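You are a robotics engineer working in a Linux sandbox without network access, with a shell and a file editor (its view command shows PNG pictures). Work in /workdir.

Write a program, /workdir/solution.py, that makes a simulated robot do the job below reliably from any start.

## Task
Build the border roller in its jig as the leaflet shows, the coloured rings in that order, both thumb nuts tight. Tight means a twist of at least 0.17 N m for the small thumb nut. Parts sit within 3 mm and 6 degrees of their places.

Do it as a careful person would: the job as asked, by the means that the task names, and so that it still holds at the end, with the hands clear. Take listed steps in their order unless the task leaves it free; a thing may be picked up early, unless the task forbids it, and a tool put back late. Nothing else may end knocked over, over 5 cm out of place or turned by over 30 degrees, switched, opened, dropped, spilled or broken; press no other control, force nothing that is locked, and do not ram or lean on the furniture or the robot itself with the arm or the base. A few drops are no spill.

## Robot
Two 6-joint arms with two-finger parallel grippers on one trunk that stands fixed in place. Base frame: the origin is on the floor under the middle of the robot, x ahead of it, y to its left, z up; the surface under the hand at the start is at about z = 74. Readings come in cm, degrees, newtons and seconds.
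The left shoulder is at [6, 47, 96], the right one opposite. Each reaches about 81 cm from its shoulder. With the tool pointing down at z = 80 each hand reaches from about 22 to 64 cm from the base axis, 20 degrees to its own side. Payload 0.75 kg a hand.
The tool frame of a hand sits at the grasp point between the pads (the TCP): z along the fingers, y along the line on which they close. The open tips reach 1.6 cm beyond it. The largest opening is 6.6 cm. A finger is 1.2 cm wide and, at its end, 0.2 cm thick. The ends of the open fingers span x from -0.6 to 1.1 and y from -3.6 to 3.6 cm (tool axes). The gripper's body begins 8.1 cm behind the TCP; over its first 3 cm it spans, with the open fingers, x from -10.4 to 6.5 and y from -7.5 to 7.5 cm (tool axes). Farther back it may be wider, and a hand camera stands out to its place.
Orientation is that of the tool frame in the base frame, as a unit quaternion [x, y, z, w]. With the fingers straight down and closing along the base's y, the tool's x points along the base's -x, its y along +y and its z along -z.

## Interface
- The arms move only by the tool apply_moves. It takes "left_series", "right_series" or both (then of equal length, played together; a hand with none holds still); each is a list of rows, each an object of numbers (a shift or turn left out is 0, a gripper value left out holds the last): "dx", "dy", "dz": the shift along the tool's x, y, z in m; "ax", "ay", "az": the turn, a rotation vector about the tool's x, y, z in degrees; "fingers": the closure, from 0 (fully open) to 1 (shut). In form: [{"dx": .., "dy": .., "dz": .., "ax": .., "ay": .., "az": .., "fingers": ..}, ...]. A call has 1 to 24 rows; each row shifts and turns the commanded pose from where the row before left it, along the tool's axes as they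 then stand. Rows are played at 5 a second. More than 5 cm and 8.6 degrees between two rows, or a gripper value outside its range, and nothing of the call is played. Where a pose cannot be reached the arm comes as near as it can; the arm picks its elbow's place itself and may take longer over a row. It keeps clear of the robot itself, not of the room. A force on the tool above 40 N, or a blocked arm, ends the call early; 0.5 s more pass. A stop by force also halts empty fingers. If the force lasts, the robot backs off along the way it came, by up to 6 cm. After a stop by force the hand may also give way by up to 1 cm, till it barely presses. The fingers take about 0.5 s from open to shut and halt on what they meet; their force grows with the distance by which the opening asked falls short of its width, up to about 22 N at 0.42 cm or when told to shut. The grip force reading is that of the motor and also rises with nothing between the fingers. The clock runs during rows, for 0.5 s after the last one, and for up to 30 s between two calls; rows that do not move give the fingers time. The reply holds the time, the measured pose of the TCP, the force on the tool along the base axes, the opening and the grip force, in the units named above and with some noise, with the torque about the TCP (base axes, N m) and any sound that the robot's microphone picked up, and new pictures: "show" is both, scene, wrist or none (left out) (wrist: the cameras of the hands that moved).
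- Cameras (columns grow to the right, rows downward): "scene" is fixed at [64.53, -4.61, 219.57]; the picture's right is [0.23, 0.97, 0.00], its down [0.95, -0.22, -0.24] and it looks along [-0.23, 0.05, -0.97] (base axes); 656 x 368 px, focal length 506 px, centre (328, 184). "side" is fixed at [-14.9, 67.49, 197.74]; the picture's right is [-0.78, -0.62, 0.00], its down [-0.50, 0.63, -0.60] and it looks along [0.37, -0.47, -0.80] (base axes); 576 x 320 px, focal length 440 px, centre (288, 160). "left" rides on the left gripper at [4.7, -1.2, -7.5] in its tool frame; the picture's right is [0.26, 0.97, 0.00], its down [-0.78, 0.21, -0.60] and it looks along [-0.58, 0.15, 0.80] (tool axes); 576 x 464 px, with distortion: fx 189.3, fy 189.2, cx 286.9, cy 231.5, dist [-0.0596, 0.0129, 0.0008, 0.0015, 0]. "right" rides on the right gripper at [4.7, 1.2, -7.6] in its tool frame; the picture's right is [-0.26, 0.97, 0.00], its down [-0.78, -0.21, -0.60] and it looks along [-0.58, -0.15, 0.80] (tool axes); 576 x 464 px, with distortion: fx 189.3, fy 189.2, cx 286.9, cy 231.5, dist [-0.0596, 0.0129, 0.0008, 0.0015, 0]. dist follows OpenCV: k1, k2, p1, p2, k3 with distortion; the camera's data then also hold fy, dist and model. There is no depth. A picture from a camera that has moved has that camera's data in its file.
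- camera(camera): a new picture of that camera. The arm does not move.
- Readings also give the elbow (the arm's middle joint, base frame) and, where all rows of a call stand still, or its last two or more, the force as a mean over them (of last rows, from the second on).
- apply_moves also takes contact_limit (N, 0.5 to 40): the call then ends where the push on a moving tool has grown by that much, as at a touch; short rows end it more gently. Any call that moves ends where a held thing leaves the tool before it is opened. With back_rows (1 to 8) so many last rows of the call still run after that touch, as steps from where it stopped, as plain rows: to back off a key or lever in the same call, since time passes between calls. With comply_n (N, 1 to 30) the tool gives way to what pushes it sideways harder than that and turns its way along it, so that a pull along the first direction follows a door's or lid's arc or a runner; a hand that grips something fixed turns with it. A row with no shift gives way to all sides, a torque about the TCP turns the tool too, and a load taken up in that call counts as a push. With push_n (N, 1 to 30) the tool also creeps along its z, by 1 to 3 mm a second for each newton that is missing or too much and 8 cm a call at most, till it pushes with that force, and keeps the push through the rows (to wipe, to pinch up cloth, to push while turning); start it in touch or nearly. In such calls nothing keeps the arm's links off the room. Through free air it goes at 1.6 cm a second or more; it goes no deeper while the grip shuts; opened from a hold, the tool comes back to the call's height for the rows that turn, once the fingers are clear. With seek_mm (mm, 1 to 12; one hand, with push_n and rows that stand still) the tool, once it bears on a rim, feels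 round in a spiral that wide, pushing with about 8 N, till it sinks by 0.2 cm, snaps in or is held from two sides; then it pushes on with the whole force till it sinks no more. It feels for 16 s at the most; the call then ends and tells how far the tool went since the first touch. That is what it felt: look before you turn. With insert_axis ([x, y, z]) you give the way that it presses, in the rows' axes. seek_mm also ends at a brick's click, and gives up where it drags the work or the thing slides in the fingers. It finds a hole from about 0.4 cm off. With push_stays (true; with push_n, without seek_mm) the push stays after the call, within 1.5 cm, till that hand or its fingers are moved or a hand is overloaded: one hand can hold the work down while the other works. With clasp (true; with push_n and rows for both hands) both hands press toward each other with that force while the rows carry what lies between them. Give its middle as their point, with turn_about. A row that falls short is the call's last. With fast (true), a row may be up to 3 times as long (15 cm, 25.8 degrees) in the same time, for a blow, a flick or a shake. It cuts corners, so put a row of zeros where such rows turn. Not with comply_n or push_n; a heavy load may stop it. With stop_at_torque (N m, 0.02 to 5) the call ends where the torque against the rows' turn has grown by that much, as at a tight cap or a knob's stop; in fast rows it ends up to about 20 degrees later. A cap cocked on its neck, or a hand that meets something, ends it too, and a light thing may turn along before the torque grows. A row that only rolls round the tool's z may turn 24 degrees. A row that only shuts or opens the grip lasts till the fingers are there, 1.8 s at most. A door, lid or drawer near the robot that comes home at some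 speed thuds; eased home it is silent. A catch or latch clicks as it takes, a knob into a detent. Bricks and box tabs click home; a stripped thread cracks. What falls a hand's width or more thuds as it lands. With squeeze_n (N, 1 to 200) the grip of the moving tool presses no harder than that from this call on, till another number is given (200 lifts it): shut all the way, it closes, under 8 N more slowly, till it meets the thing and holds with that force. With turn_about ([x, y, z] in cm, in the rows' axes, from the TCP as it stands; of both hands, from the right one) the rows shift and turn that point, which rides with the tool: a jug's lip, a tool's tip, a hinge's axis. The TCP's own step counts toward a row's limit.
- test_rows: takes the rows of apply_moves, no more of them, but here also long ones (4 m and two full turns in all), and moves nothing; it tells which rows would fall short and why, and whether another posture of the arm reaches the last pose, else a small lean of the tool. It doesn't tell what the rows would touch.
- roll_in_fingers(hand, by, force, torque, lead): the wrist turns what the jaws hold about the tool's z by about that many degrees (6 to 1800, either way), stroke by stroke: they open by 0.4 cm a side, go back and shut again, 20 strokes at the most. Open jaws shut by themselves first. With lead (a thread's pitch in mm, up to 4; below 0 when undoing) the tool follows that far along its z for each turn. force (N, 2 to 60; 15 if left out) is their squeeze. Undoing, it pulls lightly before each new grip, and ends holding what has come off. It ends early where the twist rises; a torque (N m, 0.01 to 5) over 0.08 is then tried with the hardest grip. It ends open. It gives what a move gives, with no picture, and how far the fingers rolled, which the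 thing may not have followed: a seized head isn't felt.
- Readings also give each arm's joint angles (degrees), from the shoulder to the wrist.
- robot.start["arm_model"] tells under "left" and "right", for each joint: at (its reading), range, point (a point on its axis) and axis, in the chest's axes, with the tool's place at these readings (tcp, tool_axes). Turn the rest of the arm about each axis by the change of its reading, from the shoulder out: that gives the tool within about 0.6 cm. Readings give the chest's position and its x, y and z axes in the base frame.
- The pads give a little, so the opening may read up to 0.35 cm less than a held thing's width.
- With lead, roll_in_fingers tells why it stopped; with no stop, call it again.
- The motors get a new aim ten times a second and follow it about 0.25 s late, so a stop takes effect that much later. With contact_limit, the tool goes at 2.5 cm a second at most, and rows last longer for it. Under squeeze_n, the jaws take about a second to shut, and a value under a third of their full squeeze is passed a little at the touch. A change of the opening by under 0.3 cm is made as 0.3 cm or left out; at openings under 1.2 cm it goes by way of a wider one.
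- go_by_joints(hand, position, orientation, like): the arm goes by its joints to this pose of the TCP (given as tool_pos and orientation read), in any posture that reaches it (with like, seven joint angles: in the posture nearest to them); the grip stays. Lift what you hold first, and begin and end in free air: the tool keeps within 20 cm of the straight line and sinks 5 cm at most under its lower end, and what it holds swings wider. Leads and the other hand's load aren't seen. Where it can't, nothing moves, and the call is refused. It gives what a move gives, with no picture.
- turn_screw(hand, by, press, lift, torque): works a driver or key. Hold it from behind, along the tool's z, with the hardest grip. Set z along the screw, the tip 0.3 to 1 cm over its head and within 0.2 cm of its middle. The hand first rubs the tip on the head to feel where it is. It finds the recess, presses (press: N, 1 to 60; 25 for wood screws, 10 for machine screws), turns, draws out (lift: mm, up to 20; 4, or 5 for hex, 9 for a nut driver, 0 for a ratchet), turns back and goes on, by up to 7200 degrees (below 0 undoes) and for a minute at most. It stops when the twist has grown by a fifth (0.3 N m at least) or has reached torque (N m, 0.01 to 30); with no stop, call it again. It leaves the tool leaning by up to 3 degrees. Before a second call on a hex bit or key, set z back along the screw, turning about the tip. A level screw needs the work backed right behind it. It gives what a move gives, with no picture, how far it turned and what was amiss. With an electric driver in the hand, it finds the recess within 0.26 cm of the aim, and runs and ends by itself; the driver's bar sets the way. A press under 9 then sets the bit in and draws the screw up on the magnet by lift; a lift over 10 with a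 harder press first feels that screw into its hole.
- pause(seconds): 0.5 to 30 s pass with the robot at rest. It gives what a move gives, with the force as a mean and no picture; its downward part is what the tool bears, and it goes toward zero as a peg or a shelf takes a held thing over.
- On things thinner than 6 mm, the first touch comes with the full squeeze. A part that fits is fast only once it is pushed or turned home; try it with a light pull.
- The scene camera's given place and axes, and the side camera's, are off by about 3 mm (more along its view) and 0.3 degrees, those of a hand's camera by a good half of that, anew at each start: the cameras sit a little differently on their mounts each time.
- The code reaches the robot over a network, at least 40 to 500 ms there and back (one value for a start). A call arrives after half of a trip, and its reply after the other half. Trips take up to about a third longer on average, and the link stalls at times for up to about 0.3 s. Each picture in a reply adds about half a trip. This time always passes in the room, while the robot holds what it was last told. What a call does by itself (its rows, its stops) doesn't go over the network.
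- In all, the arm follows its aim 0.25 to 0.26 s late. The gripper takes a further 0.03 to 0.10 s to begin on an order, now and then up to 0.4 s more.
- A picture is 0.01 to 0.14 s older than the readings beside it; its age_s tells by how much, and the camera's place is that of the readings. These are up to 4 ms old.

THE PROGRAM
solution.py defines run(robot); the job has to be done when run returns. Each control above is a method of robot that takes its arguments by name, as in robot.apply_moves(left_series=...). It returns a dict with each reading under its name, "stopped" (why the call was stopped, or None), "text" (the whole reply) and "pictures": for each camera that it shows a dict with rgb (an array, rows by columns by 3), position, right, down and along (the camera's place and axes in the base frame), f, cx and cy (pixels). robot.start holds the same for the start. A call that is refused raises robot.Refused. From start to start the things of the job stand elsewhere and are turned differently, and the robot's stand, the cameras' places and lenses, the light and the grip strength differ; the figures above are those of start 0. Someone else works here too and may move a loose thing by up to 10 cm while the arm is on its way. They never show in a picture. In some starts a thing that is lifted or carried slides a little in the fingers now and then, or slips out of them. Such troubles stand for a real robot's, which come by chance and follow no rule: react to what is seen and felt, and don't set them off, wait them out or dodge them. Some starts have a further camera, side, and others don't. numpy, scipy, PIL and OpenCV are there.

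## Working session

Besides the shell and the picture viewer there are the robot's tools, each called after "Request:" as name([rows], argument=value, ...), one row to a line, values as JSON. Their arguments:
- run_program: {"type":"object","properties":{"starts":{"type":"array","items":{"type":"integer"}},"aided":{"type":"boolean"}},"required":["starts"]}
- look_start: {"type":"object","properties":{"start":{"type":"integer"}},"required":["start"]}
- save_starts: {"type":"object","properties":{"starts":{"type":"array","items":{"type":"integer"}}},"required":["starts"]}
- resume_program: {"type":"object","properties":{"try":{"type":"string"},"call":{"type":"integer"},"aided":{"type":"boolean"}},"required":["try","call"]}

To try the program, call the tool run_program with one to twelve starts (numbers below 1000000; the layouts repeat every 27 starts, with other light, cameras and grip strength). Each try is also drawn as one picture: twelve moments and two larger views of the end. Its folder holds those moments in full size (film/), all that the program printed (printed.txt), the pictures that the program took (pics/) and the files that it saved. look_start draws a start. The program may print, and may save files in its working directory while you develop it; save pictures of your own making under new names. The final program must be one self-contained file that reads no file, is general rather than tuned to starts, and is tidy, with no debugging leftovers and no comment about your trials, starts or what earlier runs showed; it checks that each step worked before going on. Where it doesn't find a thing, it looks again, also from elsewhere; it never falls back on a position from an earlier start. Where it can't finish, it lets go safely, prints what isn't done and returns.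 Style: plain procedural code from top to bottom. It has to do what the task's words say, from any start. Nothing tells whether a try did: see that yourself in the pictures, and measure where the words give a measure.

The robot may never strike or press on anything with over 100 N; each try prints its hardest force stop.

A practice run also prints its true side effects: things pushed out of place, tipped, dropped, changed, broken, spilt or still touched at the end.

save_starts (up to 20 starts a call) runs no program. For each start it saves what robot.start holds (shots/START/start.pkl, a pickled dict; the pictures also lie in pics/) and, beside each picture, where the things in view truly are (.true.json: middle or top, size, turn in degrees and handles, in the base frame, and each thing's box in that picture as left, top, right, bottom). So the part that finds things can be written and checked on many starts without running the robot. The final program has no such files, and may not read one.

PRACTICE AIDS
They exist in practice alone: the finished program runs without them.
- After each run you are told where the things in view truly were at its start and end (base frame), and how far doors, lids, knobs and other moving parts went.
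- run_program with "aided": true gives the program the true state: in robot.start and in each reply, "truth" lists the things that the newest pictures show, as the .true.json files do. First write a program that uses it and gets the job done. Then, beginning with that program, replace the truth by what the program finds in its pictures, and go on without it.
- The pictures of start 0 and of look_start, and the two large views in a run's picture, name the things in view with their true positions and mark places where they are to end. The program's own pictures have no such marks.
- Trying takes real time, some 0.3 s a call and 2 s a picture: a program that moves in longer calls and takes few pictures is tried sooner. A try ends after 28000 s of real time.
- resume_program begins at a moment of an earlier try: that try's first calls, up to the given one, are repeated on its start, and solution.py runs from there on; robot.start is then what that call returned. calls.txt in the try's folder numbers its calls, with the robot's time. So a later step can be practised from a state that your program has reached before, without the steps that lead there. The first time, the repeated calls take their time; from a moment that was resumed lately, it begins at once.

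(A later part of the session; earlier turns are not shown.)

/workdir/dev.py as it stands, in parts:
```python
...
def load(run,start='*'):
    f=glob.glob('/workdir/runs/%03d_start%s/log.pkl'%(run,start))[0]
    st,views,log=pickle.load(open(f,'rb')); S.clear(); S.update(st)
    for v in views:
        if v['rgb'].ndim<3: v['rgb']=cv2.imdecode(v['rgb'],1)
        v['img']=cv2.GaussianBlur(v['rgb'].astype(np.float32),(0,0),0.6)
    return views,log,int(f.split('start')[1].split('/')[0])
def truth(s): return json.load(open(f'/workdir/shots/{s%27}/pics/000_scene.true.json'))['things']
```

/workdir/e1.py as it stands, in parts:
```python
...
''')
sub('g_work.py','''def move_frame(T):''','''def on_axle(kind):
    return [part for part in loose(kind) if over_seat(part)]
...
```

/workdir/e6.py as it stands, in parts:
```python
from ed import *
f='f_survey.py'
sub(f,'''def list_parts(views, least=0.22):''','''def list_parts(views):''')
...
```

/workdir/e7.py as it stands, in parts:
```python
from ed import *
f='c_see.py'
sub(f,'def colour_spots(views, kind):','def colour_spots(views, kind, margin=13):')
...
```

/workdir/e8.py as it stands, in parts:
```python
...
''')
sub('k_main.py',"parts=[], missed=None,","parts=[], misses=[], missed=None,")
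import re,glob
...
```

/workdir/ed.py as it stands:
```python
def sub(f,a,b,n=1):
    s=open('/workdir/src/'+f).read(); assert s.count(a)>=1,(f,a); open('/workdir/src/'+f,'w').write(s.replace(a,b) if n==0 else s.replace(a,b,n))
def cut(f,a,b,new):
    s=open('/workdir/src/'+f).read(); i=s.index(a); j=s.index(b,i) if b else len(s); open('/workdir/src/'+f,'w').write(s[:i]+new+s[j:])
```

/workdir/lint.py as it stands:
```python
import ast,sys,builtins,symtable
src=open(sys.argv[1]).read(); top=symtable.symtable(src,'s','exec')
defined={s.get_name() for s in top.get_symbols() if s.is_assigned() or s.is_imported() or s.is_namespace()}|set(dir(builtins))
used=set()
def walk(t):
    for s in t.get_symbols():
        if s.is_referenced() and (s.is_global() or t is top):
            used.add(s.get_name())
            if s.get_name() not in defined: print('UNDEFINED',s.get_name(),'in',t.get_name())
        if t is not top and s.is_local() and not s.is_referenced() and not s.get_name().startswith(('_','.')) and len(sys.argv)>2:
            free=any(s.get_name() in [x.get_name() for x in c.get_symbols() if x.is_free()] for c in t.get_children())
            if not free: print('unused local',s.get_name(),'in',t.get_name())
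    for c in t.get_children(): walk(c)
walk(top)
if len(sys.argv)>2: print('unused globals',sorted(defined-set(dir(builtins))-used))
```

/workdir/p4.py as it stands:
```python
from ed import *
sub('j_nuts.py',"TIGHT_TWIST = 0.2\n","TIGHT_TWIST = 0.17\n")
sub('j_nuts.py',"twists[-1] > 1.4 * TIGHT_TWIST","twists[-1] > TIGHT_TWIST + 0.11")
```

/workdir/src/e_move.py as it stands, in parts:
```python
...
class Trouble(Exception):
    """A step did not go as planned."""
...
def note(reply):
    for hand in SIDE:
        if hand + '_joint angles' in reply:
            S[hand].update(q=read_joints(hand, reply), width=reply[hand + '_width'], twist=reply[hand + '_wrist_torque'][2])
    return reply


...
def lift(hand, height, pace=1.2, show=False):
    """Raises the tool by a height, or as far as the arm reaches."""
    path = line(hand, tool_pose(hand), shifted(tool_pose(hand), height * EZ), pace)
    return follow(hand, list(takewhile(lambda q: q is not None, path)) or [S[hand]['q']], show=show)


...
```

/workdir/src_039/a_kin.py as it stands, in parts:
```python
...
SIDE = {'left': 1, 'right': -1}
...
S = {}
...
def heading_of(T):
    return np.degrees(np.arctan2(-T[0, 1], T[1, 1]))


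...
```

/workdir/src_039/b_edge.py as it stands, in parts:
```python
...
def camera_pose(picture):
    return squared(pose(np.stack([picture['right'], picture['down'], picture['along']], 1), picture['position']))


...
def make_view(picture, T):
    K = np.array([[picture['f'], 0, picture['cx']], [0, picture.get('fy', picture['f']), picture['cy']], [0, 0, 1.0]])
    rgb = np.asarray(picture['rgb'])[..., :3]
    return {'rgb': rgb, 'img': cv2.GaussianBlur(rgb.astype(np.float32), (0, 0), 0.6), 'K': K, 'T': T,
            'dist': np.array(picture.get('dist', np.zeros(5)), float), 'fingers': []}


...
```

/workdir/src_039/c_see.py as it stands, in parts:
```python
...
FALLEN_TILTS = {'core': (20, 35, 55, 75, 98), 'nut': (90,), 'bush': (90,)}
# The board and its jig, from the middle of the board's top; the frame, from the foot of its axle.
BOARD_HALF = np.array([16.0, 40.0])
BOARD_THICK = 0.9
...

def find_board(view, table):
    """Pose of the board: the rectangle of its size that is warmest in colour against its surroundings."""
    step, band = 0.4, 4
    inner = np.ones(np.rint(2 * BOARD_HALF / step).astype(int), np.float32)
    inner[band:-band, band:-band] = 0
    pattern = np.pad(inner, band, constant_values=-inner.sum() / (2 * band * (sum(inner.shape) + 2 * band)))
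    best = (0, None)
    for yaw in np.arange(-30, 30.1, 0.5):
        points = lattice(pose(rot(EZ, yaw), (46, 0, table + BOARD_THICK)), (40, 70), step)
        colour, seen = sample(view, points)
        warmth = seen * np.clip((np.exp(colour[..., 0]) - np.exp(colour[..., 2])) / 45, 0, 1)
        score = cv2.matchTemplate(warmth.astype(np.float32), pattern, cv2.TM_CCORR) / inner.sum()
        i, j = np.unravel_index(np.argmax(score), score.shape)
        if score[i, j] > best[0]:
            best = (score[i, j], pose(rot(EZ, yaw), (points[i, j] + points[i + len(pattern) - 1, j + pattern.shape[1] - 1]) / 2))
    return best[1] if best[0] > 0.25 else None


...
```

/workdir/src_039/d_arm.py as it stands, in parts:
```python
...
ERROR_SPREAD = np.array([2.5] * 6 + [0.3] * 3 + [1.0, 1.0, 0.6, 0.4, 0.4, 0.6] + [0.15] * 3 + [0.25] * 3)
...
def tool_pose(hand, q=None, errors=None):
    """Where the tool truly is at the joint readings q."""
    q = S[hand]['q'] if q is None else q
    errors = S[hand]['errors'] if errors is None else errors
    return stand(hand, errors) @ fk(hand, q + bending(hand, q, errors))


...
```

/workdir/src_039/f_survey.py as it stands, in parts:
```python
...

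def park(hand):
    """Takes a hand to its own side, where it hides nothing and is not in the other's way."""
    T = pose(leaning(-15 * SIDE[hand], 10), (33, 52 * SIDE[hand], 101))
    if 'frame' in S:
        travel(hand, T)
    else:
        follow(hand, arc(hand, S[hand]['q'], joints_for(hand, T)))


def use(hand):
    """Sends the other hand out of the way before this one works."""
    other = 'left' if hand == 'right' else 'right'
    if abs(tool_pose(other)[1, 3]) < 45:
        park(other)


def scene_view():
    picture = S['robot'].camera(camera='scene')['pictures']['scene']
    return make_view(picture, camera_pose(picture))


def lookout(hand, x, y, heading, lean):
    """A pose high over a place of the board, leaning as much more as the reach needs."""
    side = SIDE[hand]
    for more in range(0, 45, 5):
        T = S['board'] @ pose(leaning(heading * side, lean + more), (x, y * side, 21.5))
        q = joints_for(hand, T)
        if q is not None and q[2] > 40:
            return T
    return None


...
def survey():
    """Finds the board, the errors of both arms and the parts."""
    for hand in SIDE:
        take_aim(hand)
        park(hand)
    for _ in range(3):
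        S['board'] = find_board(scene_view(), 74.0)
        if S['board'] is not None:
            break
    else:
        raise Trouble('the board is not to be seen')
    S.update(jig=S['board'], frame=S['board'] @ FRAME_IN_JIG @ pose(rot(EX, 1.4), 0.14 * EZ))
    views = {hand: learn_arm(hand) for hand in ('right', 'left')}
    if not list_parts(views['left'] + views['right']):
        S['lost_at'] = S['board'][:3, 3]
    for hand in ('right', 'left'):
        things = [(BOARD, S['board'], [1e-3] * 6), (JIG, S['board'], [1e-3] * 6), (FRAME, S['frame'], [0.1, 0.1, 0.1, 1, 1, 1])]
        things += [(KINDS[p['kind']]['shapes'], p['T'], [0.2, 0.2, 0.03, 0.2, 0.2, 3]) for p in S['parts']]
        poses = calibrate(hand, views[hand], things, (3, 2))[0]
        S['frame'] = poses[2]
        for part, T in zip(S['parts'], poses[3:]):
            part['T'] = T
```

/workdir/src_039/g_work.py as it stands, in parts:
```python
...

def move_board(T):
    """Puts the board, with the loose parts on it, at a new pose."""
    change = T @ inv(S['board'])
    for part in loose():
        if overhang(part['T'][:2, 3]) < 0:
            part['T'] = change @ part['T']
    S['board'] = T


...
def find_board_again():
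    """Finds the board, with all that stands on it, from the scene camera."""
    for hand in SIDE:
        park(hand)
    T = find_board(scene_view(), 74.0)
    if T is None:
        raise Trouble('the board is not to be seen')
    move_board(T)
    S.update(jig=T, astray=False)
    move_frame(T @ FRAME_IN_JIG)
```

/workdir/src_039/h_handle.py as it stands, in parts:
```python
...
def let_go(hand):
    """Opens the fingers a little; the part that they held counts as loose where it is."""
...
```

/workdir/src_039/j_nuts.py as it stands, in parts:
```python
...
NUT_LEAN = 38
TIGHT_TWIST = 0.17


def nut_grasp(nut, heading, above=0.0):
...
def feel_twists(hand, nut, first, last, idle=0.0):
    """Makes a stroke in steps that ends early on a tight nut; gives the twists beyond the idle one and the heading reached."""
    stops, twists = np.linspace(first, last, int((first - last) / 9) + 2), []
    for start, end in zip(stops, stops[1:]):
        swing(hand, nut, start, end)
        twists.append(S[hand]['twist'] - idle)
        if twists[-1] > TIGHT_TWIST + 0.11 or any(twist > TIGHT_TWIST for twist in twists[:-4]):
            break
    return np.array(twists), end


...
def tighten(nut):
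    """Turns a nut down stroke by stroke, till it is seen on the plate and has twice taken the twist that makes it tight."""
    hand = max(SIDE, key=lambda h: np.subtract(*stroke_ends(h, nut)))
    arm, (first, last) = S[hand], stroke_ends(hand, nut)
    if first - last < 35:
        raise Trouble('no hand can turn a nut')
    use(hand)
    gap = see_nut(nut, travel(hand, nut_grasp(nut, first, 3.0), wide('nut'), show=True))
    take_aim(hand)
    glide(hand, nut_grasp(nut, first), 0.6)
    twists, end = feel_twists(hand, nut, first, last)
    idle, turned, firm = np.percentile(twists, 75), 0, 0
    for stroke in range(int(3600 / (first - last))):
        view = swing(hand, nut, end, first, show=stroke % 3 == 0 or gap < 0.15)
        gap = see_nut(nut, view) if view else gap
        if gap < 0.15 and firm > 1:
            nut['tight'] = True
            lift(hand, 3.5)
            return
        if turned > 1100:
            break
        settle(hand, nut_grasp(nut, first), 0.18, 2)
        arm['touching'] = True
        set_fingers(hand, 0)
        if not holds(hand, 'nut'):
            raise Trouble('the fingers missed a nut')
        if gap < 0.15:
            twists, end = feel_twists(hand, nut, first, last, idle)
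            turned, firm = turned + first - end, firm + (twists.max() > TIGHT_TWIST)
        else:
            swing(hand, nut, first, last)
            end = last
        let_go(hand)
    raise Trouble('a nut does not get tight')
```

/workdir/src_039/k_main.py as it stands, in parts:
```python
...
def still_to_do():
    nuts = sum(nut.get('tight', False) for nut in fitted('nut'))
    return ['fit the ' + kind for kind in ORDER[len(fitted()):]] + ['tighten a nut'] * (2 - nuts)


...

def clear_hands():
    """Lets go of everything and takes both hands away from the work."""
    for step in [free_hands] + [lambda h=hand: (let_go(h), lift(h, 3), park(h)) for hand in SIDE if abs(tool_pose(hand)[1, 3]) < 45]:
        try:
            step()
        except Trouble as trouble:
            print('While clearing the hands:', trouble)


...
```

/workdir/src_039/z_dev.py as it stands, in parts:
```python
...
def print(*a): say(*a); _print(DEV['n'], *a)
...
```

View /workdir/v/a.png

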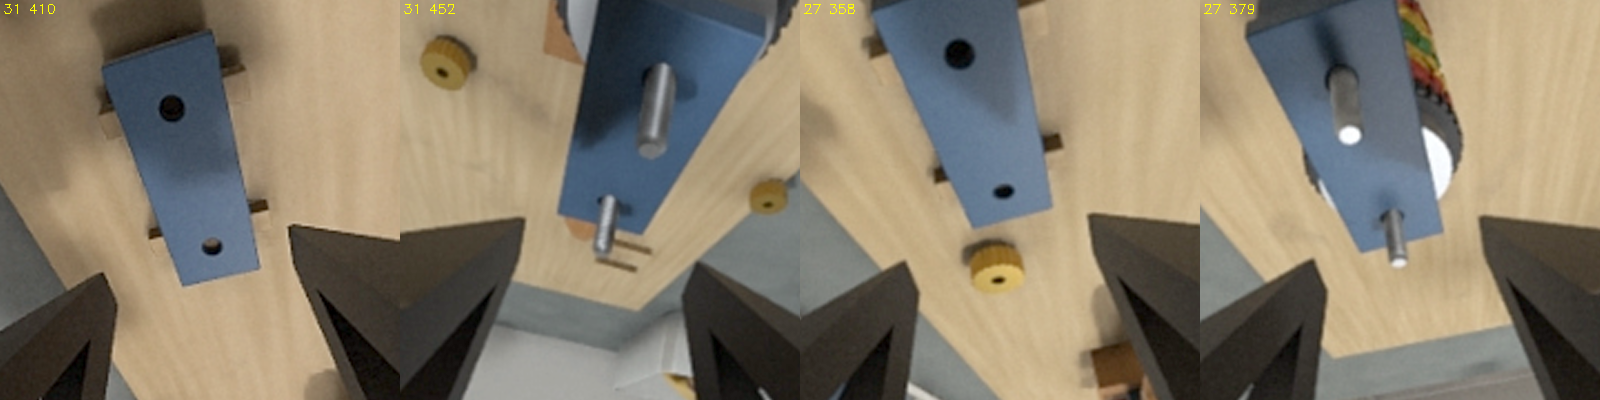

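View /workdir/v/leaf0.png

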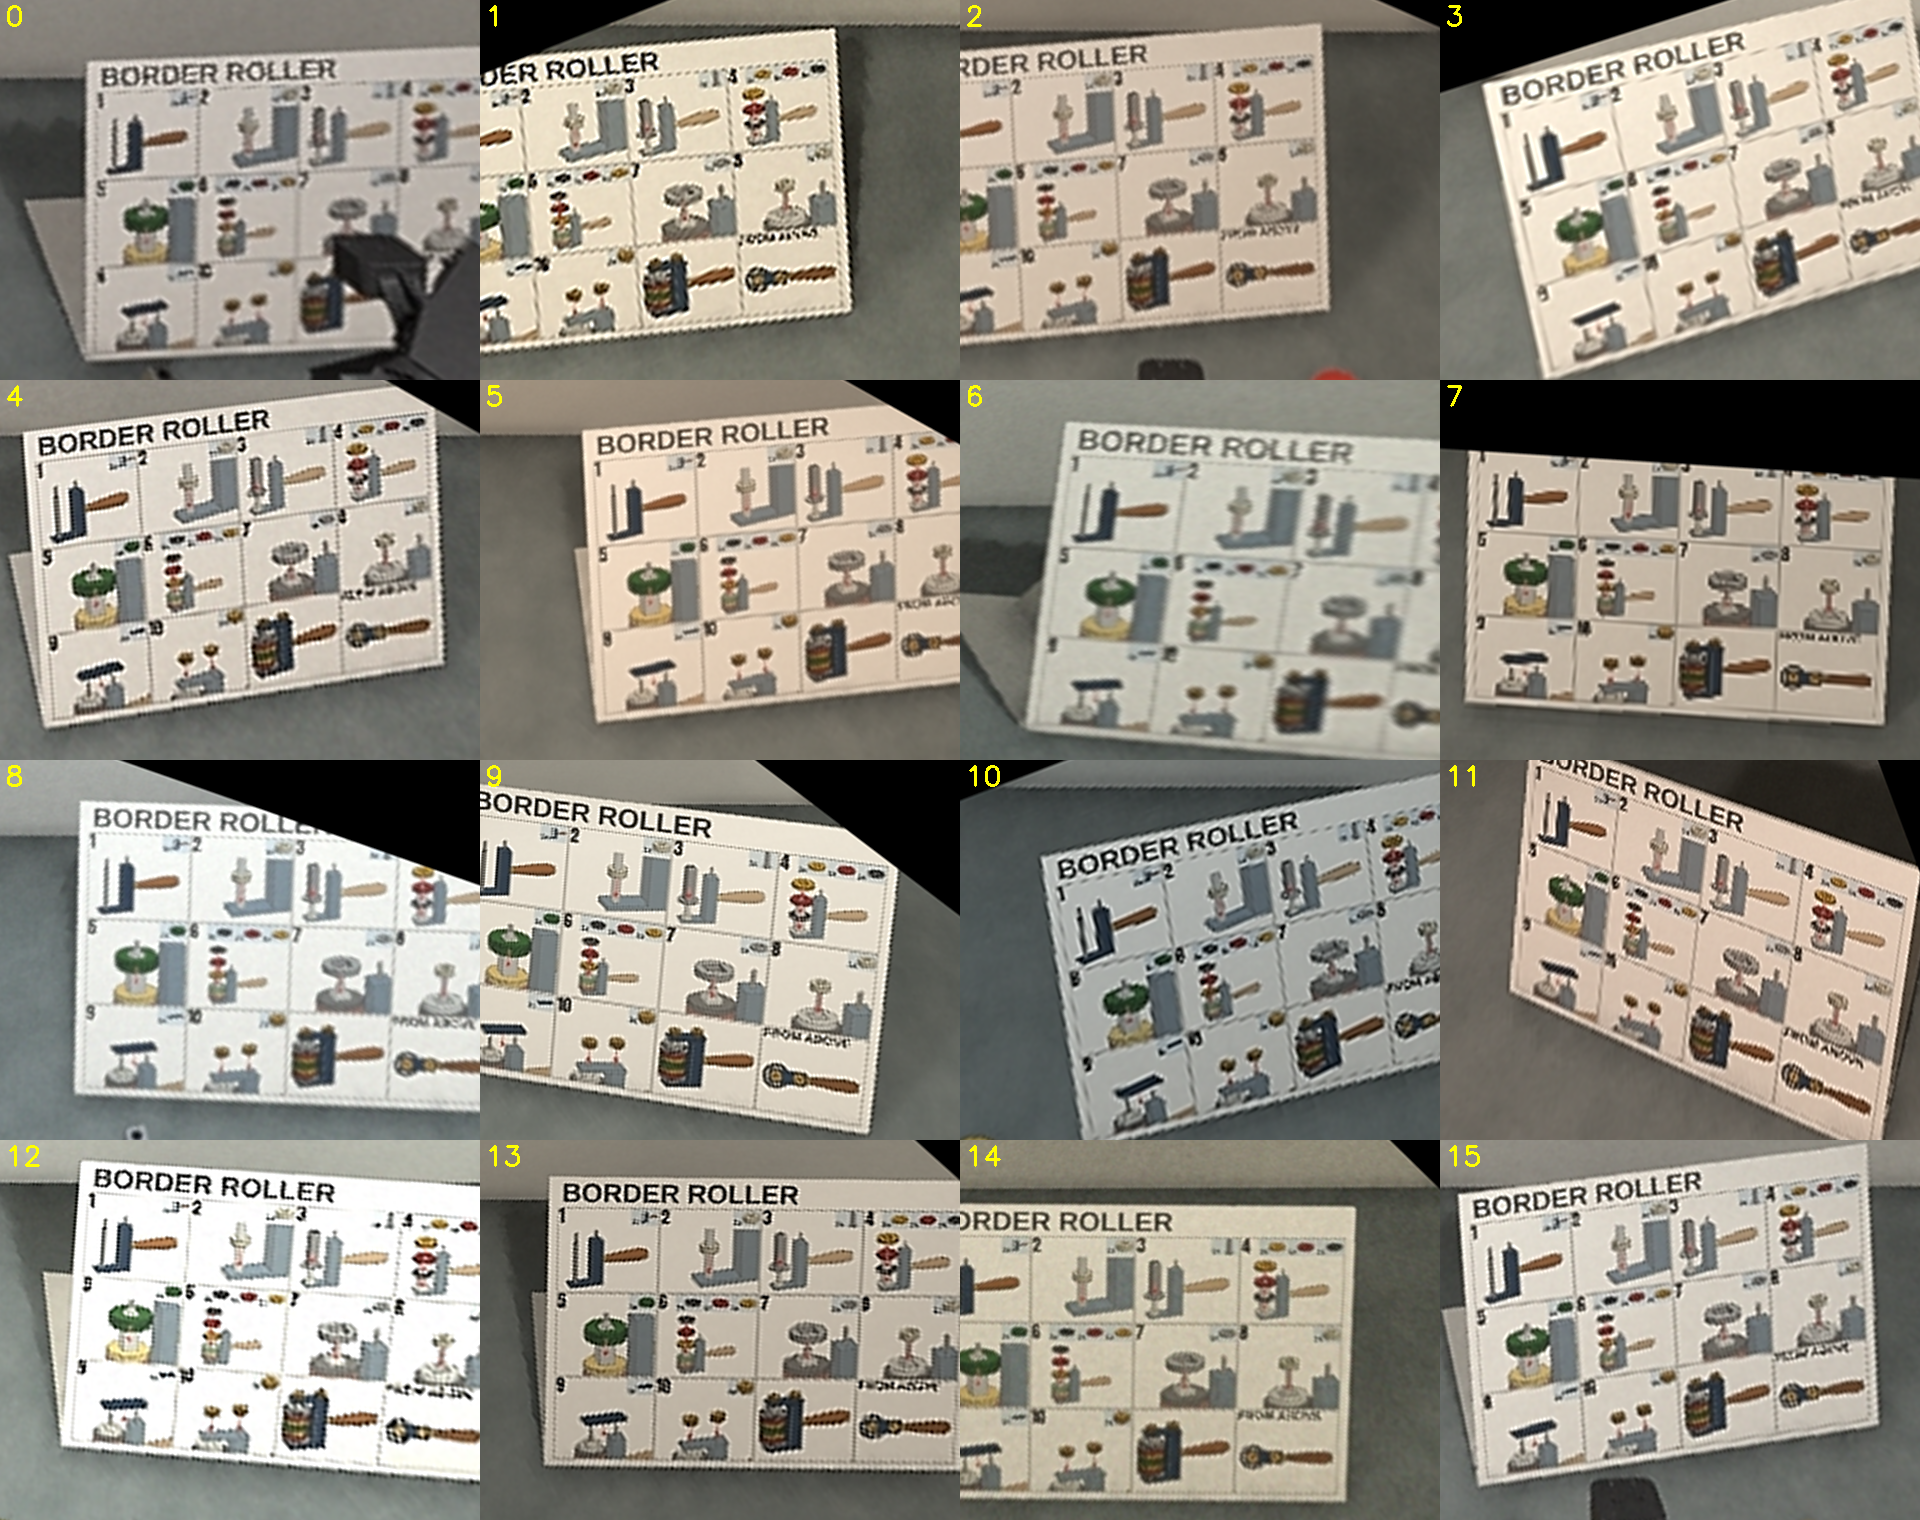

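```bash
cd /workdir && cat src/[a-k]_*.py > /tmp/clean.py && python lint.py /tmp/clean.py x; wc /tmp/clean.py; awk 'length>150' /tmp/clean.py | wc -l; awk 'length>140' /tmp/clean.py | wc -l; awk 'length>130' /tmp/clean.py | wc -l; awk 'length>120' /tmp/clean.py | wc -l; grep -n -B3 "^# -----" /tmp/clean.py | cut -c1-60 | grep -v "^--" | awk '{printf "%s | ", $0; if (NR%4==0) print ""}' | cut -c1-220; for s in 26 27 29 31 35 37 39 40 42 47 49; do echo -n "$s grip $(grep -m1 took runs/039_start$s/dev.txt | awk '{print $5}') : "; grep felt runs/039_start$s/dev.txt | python -c "
import sys,re
o=[]
for l in sys.stdin:
    a=[float(x) for x in re.findall(r'-?\d+\.\d*',l[l.index('['):])]; o.append('%.2f'%max(a))
print(' '.join(o))"; done
```

```text
unused local y in corners
unused local z in corners
unused local kind in fitted
unused local kind in loose
unused local but in bodies
unused local view in slopes
unused local uv in slopes
unused local normals in slopes
unused local shapes in fit
unused local others in fit
unused local shapes in best_shift
unused local others in best_shift
unused local heights in shifts
unused local shapes in balanced
unused local others in balanced
unused local grey in edge_maps
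unused local gx in edge_maps
unused local gy in edge_maps
unused local points in sweep_scores
unused local xy in fit_fallen
unused local others in fit_fallen
unused local shapes in fit_fallen
unused local like in colour_spots
unused local back in hand_view
unused local other in rim_misfits
unused local others in calibrate
unused local hand in line
unused local p in trim
unused local opening in hand_pieces
unused local room in travel
unused local level in travel
unused local back in travel
unused local views in list_parts
unused local k in fit_work
unused local points in rate
unused local headings in top_grasps
unused local hand in grasps
unused local points in grasps
unused local pieces in grasps
unused local points in plan_moving
unused local leans in plan_moving
unused local facing in handiness
unused local pace in steer
unused local turn in dip
unused local middle in swing
unused globals ['run']
 1966 12634 91399 /tmp/clean.py
3
12
32
72
15-S = {} | 16- | 17- | 18:# ------------------------------------------------------- | 
132-    return q0 - np.linalg.lstsq(J, r, rcond=None)[0] | 133- | 134- | 135:# ------------------------------------------------------ | 
167-            'dist': np.array(picture.get('dist', np.zero | 168- | 169- | 170:# ------------------------------------------------------ | 
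294-    return offset, peak.any(1) * b ** 2 / (b ** 2 + 25)  | 295- | 296- | 297:# ------------------------------------------------------ | 
382-            + [(KINDS[p['kind']]['shapes'], p['T']) for  | 383- | 384- | 385:# ------------------------------------------------------ | 
532-    return max(fits, key=lambda f: f[1] + 0.02 * sum(f[0 | 533- | 534- | 535:# ------------------------------------------------------ | 
644-        seen &= ~blocked(shapes, apply(inv(at), points), | 645-    return (likeness(colour - wood_colour(view), info['t | 646- | 647:# ------------------------------------------------------ | 
771-        view['T'] = nudged(eye_pose(view, S[hand]['error | 772-    return poses, match | 773- | 774:# ------------------------------------------------------ | 
930-    send(hand, [S[hand]['aim']] * 2, opening) | 931- | 932- | 933:# ------------------------------------------------------ | 
995-        raise Trouble('no clear way for the %s arm' % ha | 996-    return follow(hand, best[1], opening, show) | 997- | 998:# ------------------------------------------------------ | 
1108-            part['T'] = T | 1109- | 1110- | 1111:# ----------------------------------------------------- | 
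1288-    move_frame(T @ FRAME_IN_JIG) | 1289- | 1290- | 1291:# ----------------------------------------------------- | 
1465-    return best | 1466- | 1467- | 1468:# ----------------------------------------------------- | 
1615-    raise Trouble('no hand can bring the %s to its plac | 1616- | 1617- | 1618:# ----------------------------------------------------- | 
1792-    check_seat(part, [lift(hand, max(rise, 1.0), show=T | 1793- | 1794- | 1795:# ----------------------------------------------------- | 
1879-    raise Trouble('a nut does not get tight') | 1880- | 1881- | 1882:# ----------------------------------------------------- | 
26 grip 32.90 : 0.10 0.10 0.06 0.34 0.30 0.16 0.04 0.05 0.03 0.34 0.29
27 grip 26.30 : 0.11 0.21 0.24 0.10 0.30 0.29
29 grip 32.90 : 0.12 0.07 0.08 0.40 0.37 0.14 0.06 0.06 0.07 0.29 0.27
31 grip 32.80 : 0.09 0.07 0.05 0.10 0.36 0.32 0.08 0.36 0.37
35 grip 25.80 : 0.09 0.10 0.11 0.14 0.30 0.27 0.12 0.34 0.34
37 grip 33.50 : 0.10 0.23 0.29 0.13 0.33 0.31
39 grip 29.50 : 0.11 0.07 0.02 0.36 0.31 0.11 0.07 0.09 0.31 0.42
40 grip 33.40 : 0.09 0.39 0.38 0.09 0.37 0.33
42 grip 28.50 : 0.13 0.07 0.08 0.15 0.37 0.37 0.08 0.09 0.04 0.24 0.26
47 grip 24.40 : 0.13 0.04 0.06 0.10 0.29 0.30 0.11 0.07 0.03 0.24 0.33
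49 grip 33.60 : 0.12 0.05 0.05 0.08 0.33 0.29 0.09 0.06 0.07 0.10 0.31 0.33
```

```bash
cd /workdir && for s in 27 42 47 37; do echo "== $s"; grep "felt\|  nut \|CP tighten\|CP fit the nut" runs/039_start$s/dev.txt | cut -c1-170 | tail -22 | grep -v "nut 0.[2-9]"; done
```

```text
== 27
 481  977      nut 0.16
 493 1014      nut 0.08
 503 1025    felt [0.07 0.08 0.04 0.1  0.18 0.21 0.18 0.11 0.02]
 505 1030      nut 0.07
 511 1037    felt [0.24 0.11 0.22 0.22 0.14]
 513 1041      nut 0.07
 514 1042 CP fit the nut real 1659
 535 1078 CP tighten a nut real 1701
 553 1108    felt [ 0.08  0.1   0.07  0.04  0.    0.04 -0.04 -0.05  0.    0.03  0.01  0.08  0.09  0.1 ]
 625 1317      nut 0.16
 638 1356      nut 0.06
 641 1360    felt [0.19 0.3 ]
 643 1363      nut 0.05
 646 1367    felt [0.13 0.29]
 648 1370      nut 0.06
== 42
 599 1132    felt [0.26 0.37]
 601 1135      nut -0.02
 604 1139    felt [0.06 0.37]
 606 1142      nut 0.00
 607 1144 CP fit the nut real 1852
 656 1218 CP tighten a nut real 1960
 674 1246    felt [ 0.08  0.07  0.07  0.06  0.07  0.02  0.   -0.03  0.04  0.07  0.02  0.06  0.08  0.08]
 741 1448      nut 0.14
 756 1464    felt [ 0.04  0.02  0.01  0.01 -0.01 -0.02 -0.05  0.    0.01  0.    0.03  0.03  0.01  0.09]
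 758 1470      nut 0.11
 773 1486    felt [ 0.04  0.04  0.02  0.01 -0.01 -0.02 -0.07 -0.04 -0.01  0.01  0.02  0.01  0.04  0.02]
 775 1493      nut 0.08
 790 1509    felt [ 0.03  0.03  0.04  0.04  0.03 -0.05 -0.09 -0.05 -0.01 -0.01 -0.03  0.03  0.13  0.24]
 792 1516      nut 0.04
 800 1525    felt [0.26 0.1  0.06 0.26 0.1 ]
 802 1529      nut 0.05
== 47
 687 1549    felt [0.21 0.29]
 689 1553      nut 0.01
 693 1559    felt [0.07 0.28 0.3 ]
 695 1563      nut 0.01
 696 1565 CP fit the nut real 2371
 728 1623 CP tighten a nut real 2446
 746 1658    felt [ 0.06  0.08  0.07  0.1   0.05 -0.02 -0.04  0.02  0.05  0.1   0.09  0.08  0.07  0.11]
 811 1878      nut 0.13
 826 1899    felt [ 0.04  0.02 -0.01  0.02 -0.04 -0.04 -0.09 -0.04 -0.02 -0.05  0.02  0.01  0.01  0.07]
 828 1906      nut 0.10
 843 1927    felt [ 0.01 -0.03 -0.01 -0.01  0.   -0.07 -0.11 -0.05  0.    0.   -0.01  0.02  0.03  0.02]
 845 1934      nut 0.06
 860 1955    felt [ 0.04  0.04  0.03 -0.04 -0.02 -0.12 -0.09 -0.05 -0.05  0.02  0.01 -0.02  0.17  0.24]
 862 1962      nut 0.05
 866 1969    felt [0.33]
 868 1972      nut 0.05
== 37
 568 1252      nut 0.17
 580 1293      nut 0.07
 595 1311    felt [0.14 0.13 0.12 0.13 0.12 0.16 0.12 0.17 0.22 0.23 0.21 0.22]
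 597 1317      nut 0.06
 599 1320    felt [0.29]
 601 1324      nut 0.07
 602 1326 CP fit the nut real 2002
 633 1373 CP tighten a nut real 2059
 650 1398    felt [0.13 0.12 0.1  0.07 0.05 0.03 0.01 0.01 0.07 0.05 0.06 0.12 0.07 0.11]
 711 1606      nut 0.15
 723 1646      nut 0.06
 725 1649    felt [0.33]
 727 1652      nut 0.07
 729 1655    felt [0.31]
 731 1658      nut 0.06
```

```bash
cd /workdir && cat > e9.py <<'EOF'
from ed import *
f='j_nuts.py'
sub(f,"TIGHT_TWIST = 0.17\n","TIGHT_TWIST = 0.17\nHARD_TWIST = 0.28\n")
sub(f,"twists[-1] > TIGHT_TWIST + 0.11 or","twists[-1] > HARD_TWIST or")
sub(f,'till it is seen on the plate and has twice taken the twist that makes it tight."""','till it is seen on the plate and has stood two hard twists or four tight ones."""')
sub(f,"if gap < 0.15 and firm > 1:","if gap < 0.15 and firm >= 4:")
sub(f,"            turned, firm = turned + first - end, firm + (twists.max() > TIGHT_TWIST)\n",
"            turned += first - end\n            firm += sum(twists.max() > twist for twist in (TIGHT_TWIST, HARD_TWIST))\n")

f='f_survey.py'
cut(f,"def scene_view():","def lookout(",'''def locate_board():
    """Parks both hands and gives the board's pose from the scene camera or, failing that, from the side."""
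    for hand in SIDE:
        park(hand)
    for camera in 2 * [name for name in ('scene', 'side') if name in S['robot'].start['pictures']]:
        picture = S['robot'].camera(camera=camera)['pictures'][camera]
        T = find_board(make_view(picture, camera_pose(picture)))
        if T is not None:
            return T
    raise Trouble('the board is not to be seen')


''')
cut(f,"        park(hand)\n    for _ in range(3):","    S.update(jig=S['board']","    S['board'] = locate_board()\n")
f='g_work.py'
cut(f,'''    """Finds the board, with all that stands on it, from the scene camera."""''',"    move_board(T)\n    S.update(jig=T",'''    """Finds the board anew, with all that stands on it."""
    T = locate_board()
''')
f='c_see.py'
sub(f,"def find_board(view, table):","def find_board(view):")
sub(f,"table + BOARD_THICK)","TABLE + BOARD_THICK)")
sub(f,"# The board and its jig,","TABLE = 74.0\n# The board and its jig,")

f='k_main.py'
s=open('src/'+f).read()
s=s[:s.index('def clear_hands')]+'''def withdraw(hand):
    """Opens a hand that is still over the work and parks it."""
    if not parked(hand):
        let_go(hand)
        lift(hand, 3)
        park(hand)


def succeeds(step, *arguments):
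    """Takes a step and tells whether it went well; a fit or a plan that has no answer counts as a setback too."""
    try:
        step(*arguments)
    except (Trouble, ValueError) as trouble:
        print('Setback:', trouble)
        return False
    return True


def work():
    """Goes on step by step till the job is done or ten setbacks have come in a row."""
    setbacks = 0
    for _ in range(80):
        if not still_to_do() or setbacks > 9:
            break
        setbacks = 0 if succeeds(next_step, setbacks) else setbacks + 1
    succeeds(free_hands)
    for hand in SIDE:
        succeeds(withdraw, hand)


def run(robot):
    S.clear()
    S.update(robot=robot, parts=[], misses=[], lost_at=None, astray=False, chance=np.random.default_rng(0))
    for hand in SIDE:
        S[hand] = {'errors': np.zeros(len(ERROR_SPREAD)), 'learnt': np.zeros((2, 6)), 'part': None, 'touching': False, 'shut': False}
    note(robot.start)
    if succeeds(survey):
        work()
    print('Not done: %s.' % ', '.join(still_to_do()) if still_to_do() else 'The roller is built and both nuts are tight.')
'''
open('src/'+f,'w').write(s)
f='f_survey.py'
sub(f,"def use(hand):",'''def parked(hand):
    return abs(tool_pose(hand)[1, 3]) > 45


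def use(hand):''')
sub(f,"    if abs(tool_pose(other)[1, 3]) < 45:","    if not parked(other):")
EOF
cat ed.py; python e9.py && sed -n 1,45p src/f_survey.py && sed -n '/^def survey/,$p' src/f_survey.py && tail -12 src/g_work.py && cat > t61.py <<'EOF'
from dev import *
for s in range(27):
    st=pickle.load(open('shots/%d/start.pkl'%s,'rb')); tr=[t for t in truth(s) if 'board' in t['name']][0]
    o=[]
    for c in ('scene','side'):
        if c in st['pictures']:
            p=st['pictures'][c]; T=find_board(make_view(p,camera_pose(p)))
            o.append('%s %s'%(c,None if T is None else np.r_[T[:2,3]-tr['centre'][:2],heading_of(T)].round(1)))
    print(s,o)
EOF
python t61.py | cut -c1-90 | paste - -
```

```text
def sub(f,a,b,n=1):
    s=open('/workdir/src/'+f).read(); assert s.count(a)>=1,(f,a); open('/workdir/src/'+f,'w').write(s.replace(a,b) if n==0 else s.replace(a,b,n))
def cut(f,a,b,new):
    s=open('/workdir/src/'+f).read(); i=s.index(a); j=s.index(b,i) if b else len(s); open('/workdir/src/'+f,'w').write(s[:i]+new+s[j:])

# ---------------------------------------------------------------- looking round

# Places over the board (x, y toward the hand's own side) from which a hand looks, with its heading and lean.
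LOOKOUTS = [(-12, 30, -15, 0), (-1, 28, -40, 25), (-2, 21, -80, 10), (-13, 14, -10, 0), (-4, 10, -15, 25), (-9, 3, -65, 15), (0, 6, -50, 30)]
MORE_LOOKOUTS = [(-8, 34, 10, 10), (-14, 22, -45, 5), (-6, 16, -100, 15), (4, 34, -10, 20), (3, 18, -20, 30), (-18, 6, -30, 0)]


def park(hand):
    """Takes a hand to its own side, where it hides nothing and is not in the other's way."""
    T = pose(leaning(-15 * SIDE[hand], 10), (33, 52 * SIDE[hand], 101))
    if 'frame' in S:
        travel(hand, T)
    else:
        follow(hand, arc(hand, S[hand]['q'], joints_for(hand, T)))


def parked(hand):
    return abs(tool_pose(hand)[1, 3]) > 45


def use(hand):
    """Sends the other hand out of the way before this one works."""
    other = 'left' if hand == 'right' else 'right'
    if not parked(other):
        park(other)


def locate_board():
    """Parks both hands and gives the board's pose from the scene camera or, failing that, from the side."""
    for hand in SIDE:
        park(hand)
    for camera in 2 * [name for name in ('scene', 'side') if name in S['robot'].start['pictures']]:
        picture = S['robot'].camera(camera=camera)['pictures'][camera]
        T = find_board(make_view(picture, camera_pose(picture)))
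        if T is not None:
            return T
    raise Trouble('the board is not to be seen')


def lookout(hand, x, y, heading, lean):
    """A pose high over a place of the board, leaning as much more as the reach needs."""
    side = SIDE[hand]
    for more in range(0, 45, 5):
        T = S['board'] @ pose(leaning(heading * side, lean + more), (x, y * side, 21.5))
def survey():
    """Finds the board, the errors of both arms and the parts."""
    for hand in SIDE:
        take_aim(hand)
    S['board'] = locate_board()
    S.update(jig=S['board'], frame=S['board'] @ FRAME_IN_JIG @ pose(rot(EX, 1.4), 0.14 * EZ))
    views = {hand: learn_arm(hand) for hand in ('right', 'left')}
    if not list_parts(views['left'] + views['right']):
        S['lost_at'] = S['board'][:3, 3]
    for hand in ('right', 'left'):
        things = [(BOARD, S['board'], [1e-3] * 6), (JIG, S['board'], [1e-3] * 6), (FRAME, S['frame'], [0.1, 0.1, 0.1, 1, 1, 1])]
        things += [(KINDS[p['kind']]['shapes'], p['T'], [0.2, 0.2, 0.03, 0.2, 0.2, 3]) for p in S['parts']]
        poses = calibrate(hand, views[hand], things, (3, 2))[0]
        S['frame'] = poses[2]
        for part, T in zip(S['parts'], poses[3:]):
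            part['T'] = T
    stuck = fit_upright(view, part, [seat @ pose(p=h * EZ) for h in np.arange(0.6, room + 0.3, 0.6)], upward)
    caught = fit_upright(view, part, [seat @ pose(rot(EZ, turn), room * EZ) for turn in range(-40, 41, 10)], shifts(0.4, 0.1))
    higher = max(stuck, caught, key=lambda f: f[1])
    return higher if higher[1] > match + 0.1 else (T, match)


def find_board_again():
    """Finds the board anew, with all that stands on it."""
    T = locate_board()
    move_board(T)
    S.update(jig=T, astray=False)
    move_frame(T @ FRAME_IN_JIG)
0 ['scene [ 0.8 -0.2 -0. ]', 'side [ 0.4  0.2 -0. ]']	1 ['scene [ 0.6 -0.8 -0. ]', 'side [ 0.2  0.4 -0.5]']
2 ['scene [ 0.8 -0.2 -0.5]', 'side [-0.4  0.2 -0.5]']	3 ['scene [-0.4 -0.4 -0. ]', 'side [ 0.4  0.4 -0. ]']
4 ['scene [ 0.8  0.8 -0. ]', 'side [ 0.4 -0.  -0.5]']	5 ['scene [ 1.   0.4 -0. ]', 'side [ 0.2 -0.8  0.5]']
6 ['scene [-0.2  0.  -0.5]', 'side [0.2 0.  0.5]']	7 ['scene [-0.2  0.4 -0. ]', 'side [ 0.6 -0.4  0.5]']
8 ['scene [ 0.2 -0.8 -0. ]', 'side [-0.2  0.4 -0. ]']	9 ['scene [ 0.2  0.2 -0.5]', 'side [ 0.2  0.6 -0. ]']
10 ['scene [ 0.2 -1.4 -0. ]', 'side [ 0.2 -0.2 -0. ]']	11 ['scene [ 0.6  1.2 -0. ]', 'side [-0.2 -0.4 -0. ]']
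12 ['scene [0.6 0.4 0.5]', 'side [-0.6  0.4 -0. ]']	13 ['scene [-0.6  0.  -0.5]', 'side [ 0.2  0.  -0. ]']
14 ['scene [-0.  -0.2 -0. ]', 'side [-0.   0.2 -0. ]']	15 ['scene [ 0.4 -1.  -0. ]', 'side [-0.4  0.2 -0. ]']
16 ['scene [-0.2  0.  -0.5]', 'side [ 0.2  0.4 -0. ]']	17 ['scene [ 0.2 -0.  -0.5]', 'side [-0.2  0.8 -0. ]']
18 ['scene [-0.  1. -0.]', 'side [-0.8  1.1 -0.5]']	19 ['scene [ 0.6  0.6 -0. ]', 'side [ 0.2 -0.2 -0. ]']
20 ['scene [0.2 0.4 0.5]', 'side [0.2 0.4 0.5]']	21 ['scene [ 0.6  0.4 -0. ]', 'side [-0.2  0.4 -0. ]']
22 ['scene [-0.4  0.  -0. ]', 'side [-0.   0.4 -0. ]']	23 ['scene [ 0.2  1.  -0. ]', 'side [ 0.2  0.2 -0. ]']
24 ['scene [-0.2  0.  -0. ]', 'side [ 0.2  0.4 -0. ]']	25 ['scene [-0.6 -0.4 -0. ]', 'side [-0.2  0.  -0. ]']
26 ['scene [-0.6  0.  -0. ]', 'side [ 1.  0. -0.]']	
```

```bash
cd /workdir && grep -n '.\{133,\}' src/[a-k]_*.py | sed 's#^src/##'
```

```text
c_see.py:6:    return {'shapes': shapes, 'radius': radius, 'height': height, 'hole': 1.3, 'width': 2 * radius, 'period': 90, 'tone': tone, 'count': count}
c_see.py:11:    return {'shapes': shapes, 'radius': radius, 'height': height, 'hole': bore, 'width': 2 * radius, 'period': 0, 'tone': tone, 'count': 2}
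c_see.py:26:    'side plate': {'shapes': [box((-1.5, 1.5), (-3.8, 3.8), (0, 0.6))] + [cylinder(0.355, (0, 0.6), (0, y), hole=True) for y in (-2.37, 2.37)],
c_see.py:27:                   'radius': 1.7, 'height': 0.6, 'hole': 0.0, 'width': 3.0, 'period': 180, 'tone': (-1.8, 0.2, -0.55, 0.60, 0.17), 'count': 1},
c_see.py:45:FRAME = [box((-1.49, 1.49), (-5.99, -3.52), (0, SHOULDER)), box((-1.49, 1.49), (-3.52, 1.5), (0, BASE)), cylinder(0.495, (BASE, SHOULDER)),
c_see.py:188:        heights = (0, PLATE_REST) if kind == 'side plate' else (0, BOARD_THICK * np.sign(beyond)) if abs(beyond) < 0.6 and not tipped else (0,)
c_see.py:233:    for T in [*known] + [lying(kind, xy, heading, tilt) for tilt in FALLEN_TILTS.get(kind, (25, 90)) for heading in range(0, 360, 10)]:
c_see.py:338:    fits = [fit_fallen(closest_views(views, xy), kind, xy, bodies()) for xy in spots if overhang(xy) < 7 and closest_views(views, xy)]
d_arm.py:6:FINGER = np.array([(x, y, z) for x, z, thick in [(-0.3, 1.75, 0.4), (1.0, 1.75, 0.4), (3.2, -5.2, 2.5), (3.2, -8, 2.5), (-1.3, -8, 2.5), (-1.3, -5.8, 2.5)]
d_arm.py:25:    return errors[:6] + np.array([0, errors[6] * (wrist - 45), errors[7] * (wrist - elbow - 25), 0, errors[8] * (tool - wrist), 0]) / 10
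e_move.py:32:        note(S['robot'].go_by_joints(hand=hand, position=T[:3, 3].tolist(), orientation=Rotation.from_matrix(T[:3, :3]).as_quat().tolist(),
e_move.py:208:            tops = [shifted(P, max(level - P[2, 3], 0) * EZ + back * (level > P[2, 3]) * unit((shoulder(hand) - P[:3, 3]) * [1, 1, 0])) for P in (here, T)]
f_survey.py:5:LOOKOUTS = [(-12, 30, -15, 0), (-1, 28, -40, 25), (-2, 21, -80, 10), (-13, 14, -10, 0), (-4, 10, -15, 25), (-9, 3, -65, 15), (0, 6, -50, 30)]
f_survey.py:88:        views += look_round(hand, [(x - 10 * np.cos(np.radians(heading)), side * (y - 10 * np.sin(np.radians(heading))), side * heading, 0)])
g_work.py:5:ORDER = ['bush', 'core', 'black ring', 'red ring', 'yellow ring', 'green ring', 'yellow ring', 'red ring', 'black ring', 'end disc', 'bush',
g_work.py:94:                blocks = [np.c_[J[:, :3], J[:, 3:] + np.radians(np.cross((T - at)[:3, 3], J[:, :3]))] * (i <= k) for i, (_, at) in enumerate(stages)]
g_work.py:97:        step = robust_step(J, offset, weight * share, np.concatenate([between(guess, at) for guess, (_, at) in zip(guesses, stages)]), spread, reach)
g_work.py:138:    scores = sum(shift_scores(view, shapes, T, steps, bodies() + held)[0] for shapes, T in [(JIG, jig), (FRAME, frame)] + placed(fitted()))
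h_handle.py:27:    spare = (q[2] - 26) / 14, (q[4] - 10) / 14, (140 - abs(q[3])) / 70, (165 - abs(q[5])) / 40, high[1] / 5, high[2] / 12, high[4] / 12
h_handle.py:57:    options = [shifted(grasp(kind, down + 180 * (way < 0), way * lean), 0.45 * rot(EZ, down) @ EX) for way in (1, -1) for lean in range(30, 136, 3)]
h_handle.py:88:    return max(((rate(hand, shifted(T, (low - seat[2, 3]) * EZ) @ G, THREAD_TOP + 0.8 - low, pieces, points), T) for T in options), key=lambda o: o[0])
h_handle.py:164:            ways.append((max(rate(hand, T, 5, hand_pieces(wide(kind)), built) for hand, T in poses) - np.linalg.norm(way) / 40, way))
i_stack.py:67:    merit, low = max(((min(rate(hand, tipped(goal, way, tilt, 0, 0.2) @ inv(arm['grip']), 1, pieces, points), 0.2), way) for way in ways),
j_nuts.py:30:    return follow(hand, [joints_for(hand, nut_grasp(nut, heading, (heading - middle - 60) / 1500)) for heading in headings], show=show)
k_main.py:86:        S[hand] = {'errors': np.zeros(len(ERROR_SPREAD)), 'learnt': np.zeros((2, 6)), 'part': None, 'touching': False, 'shut': False}
```

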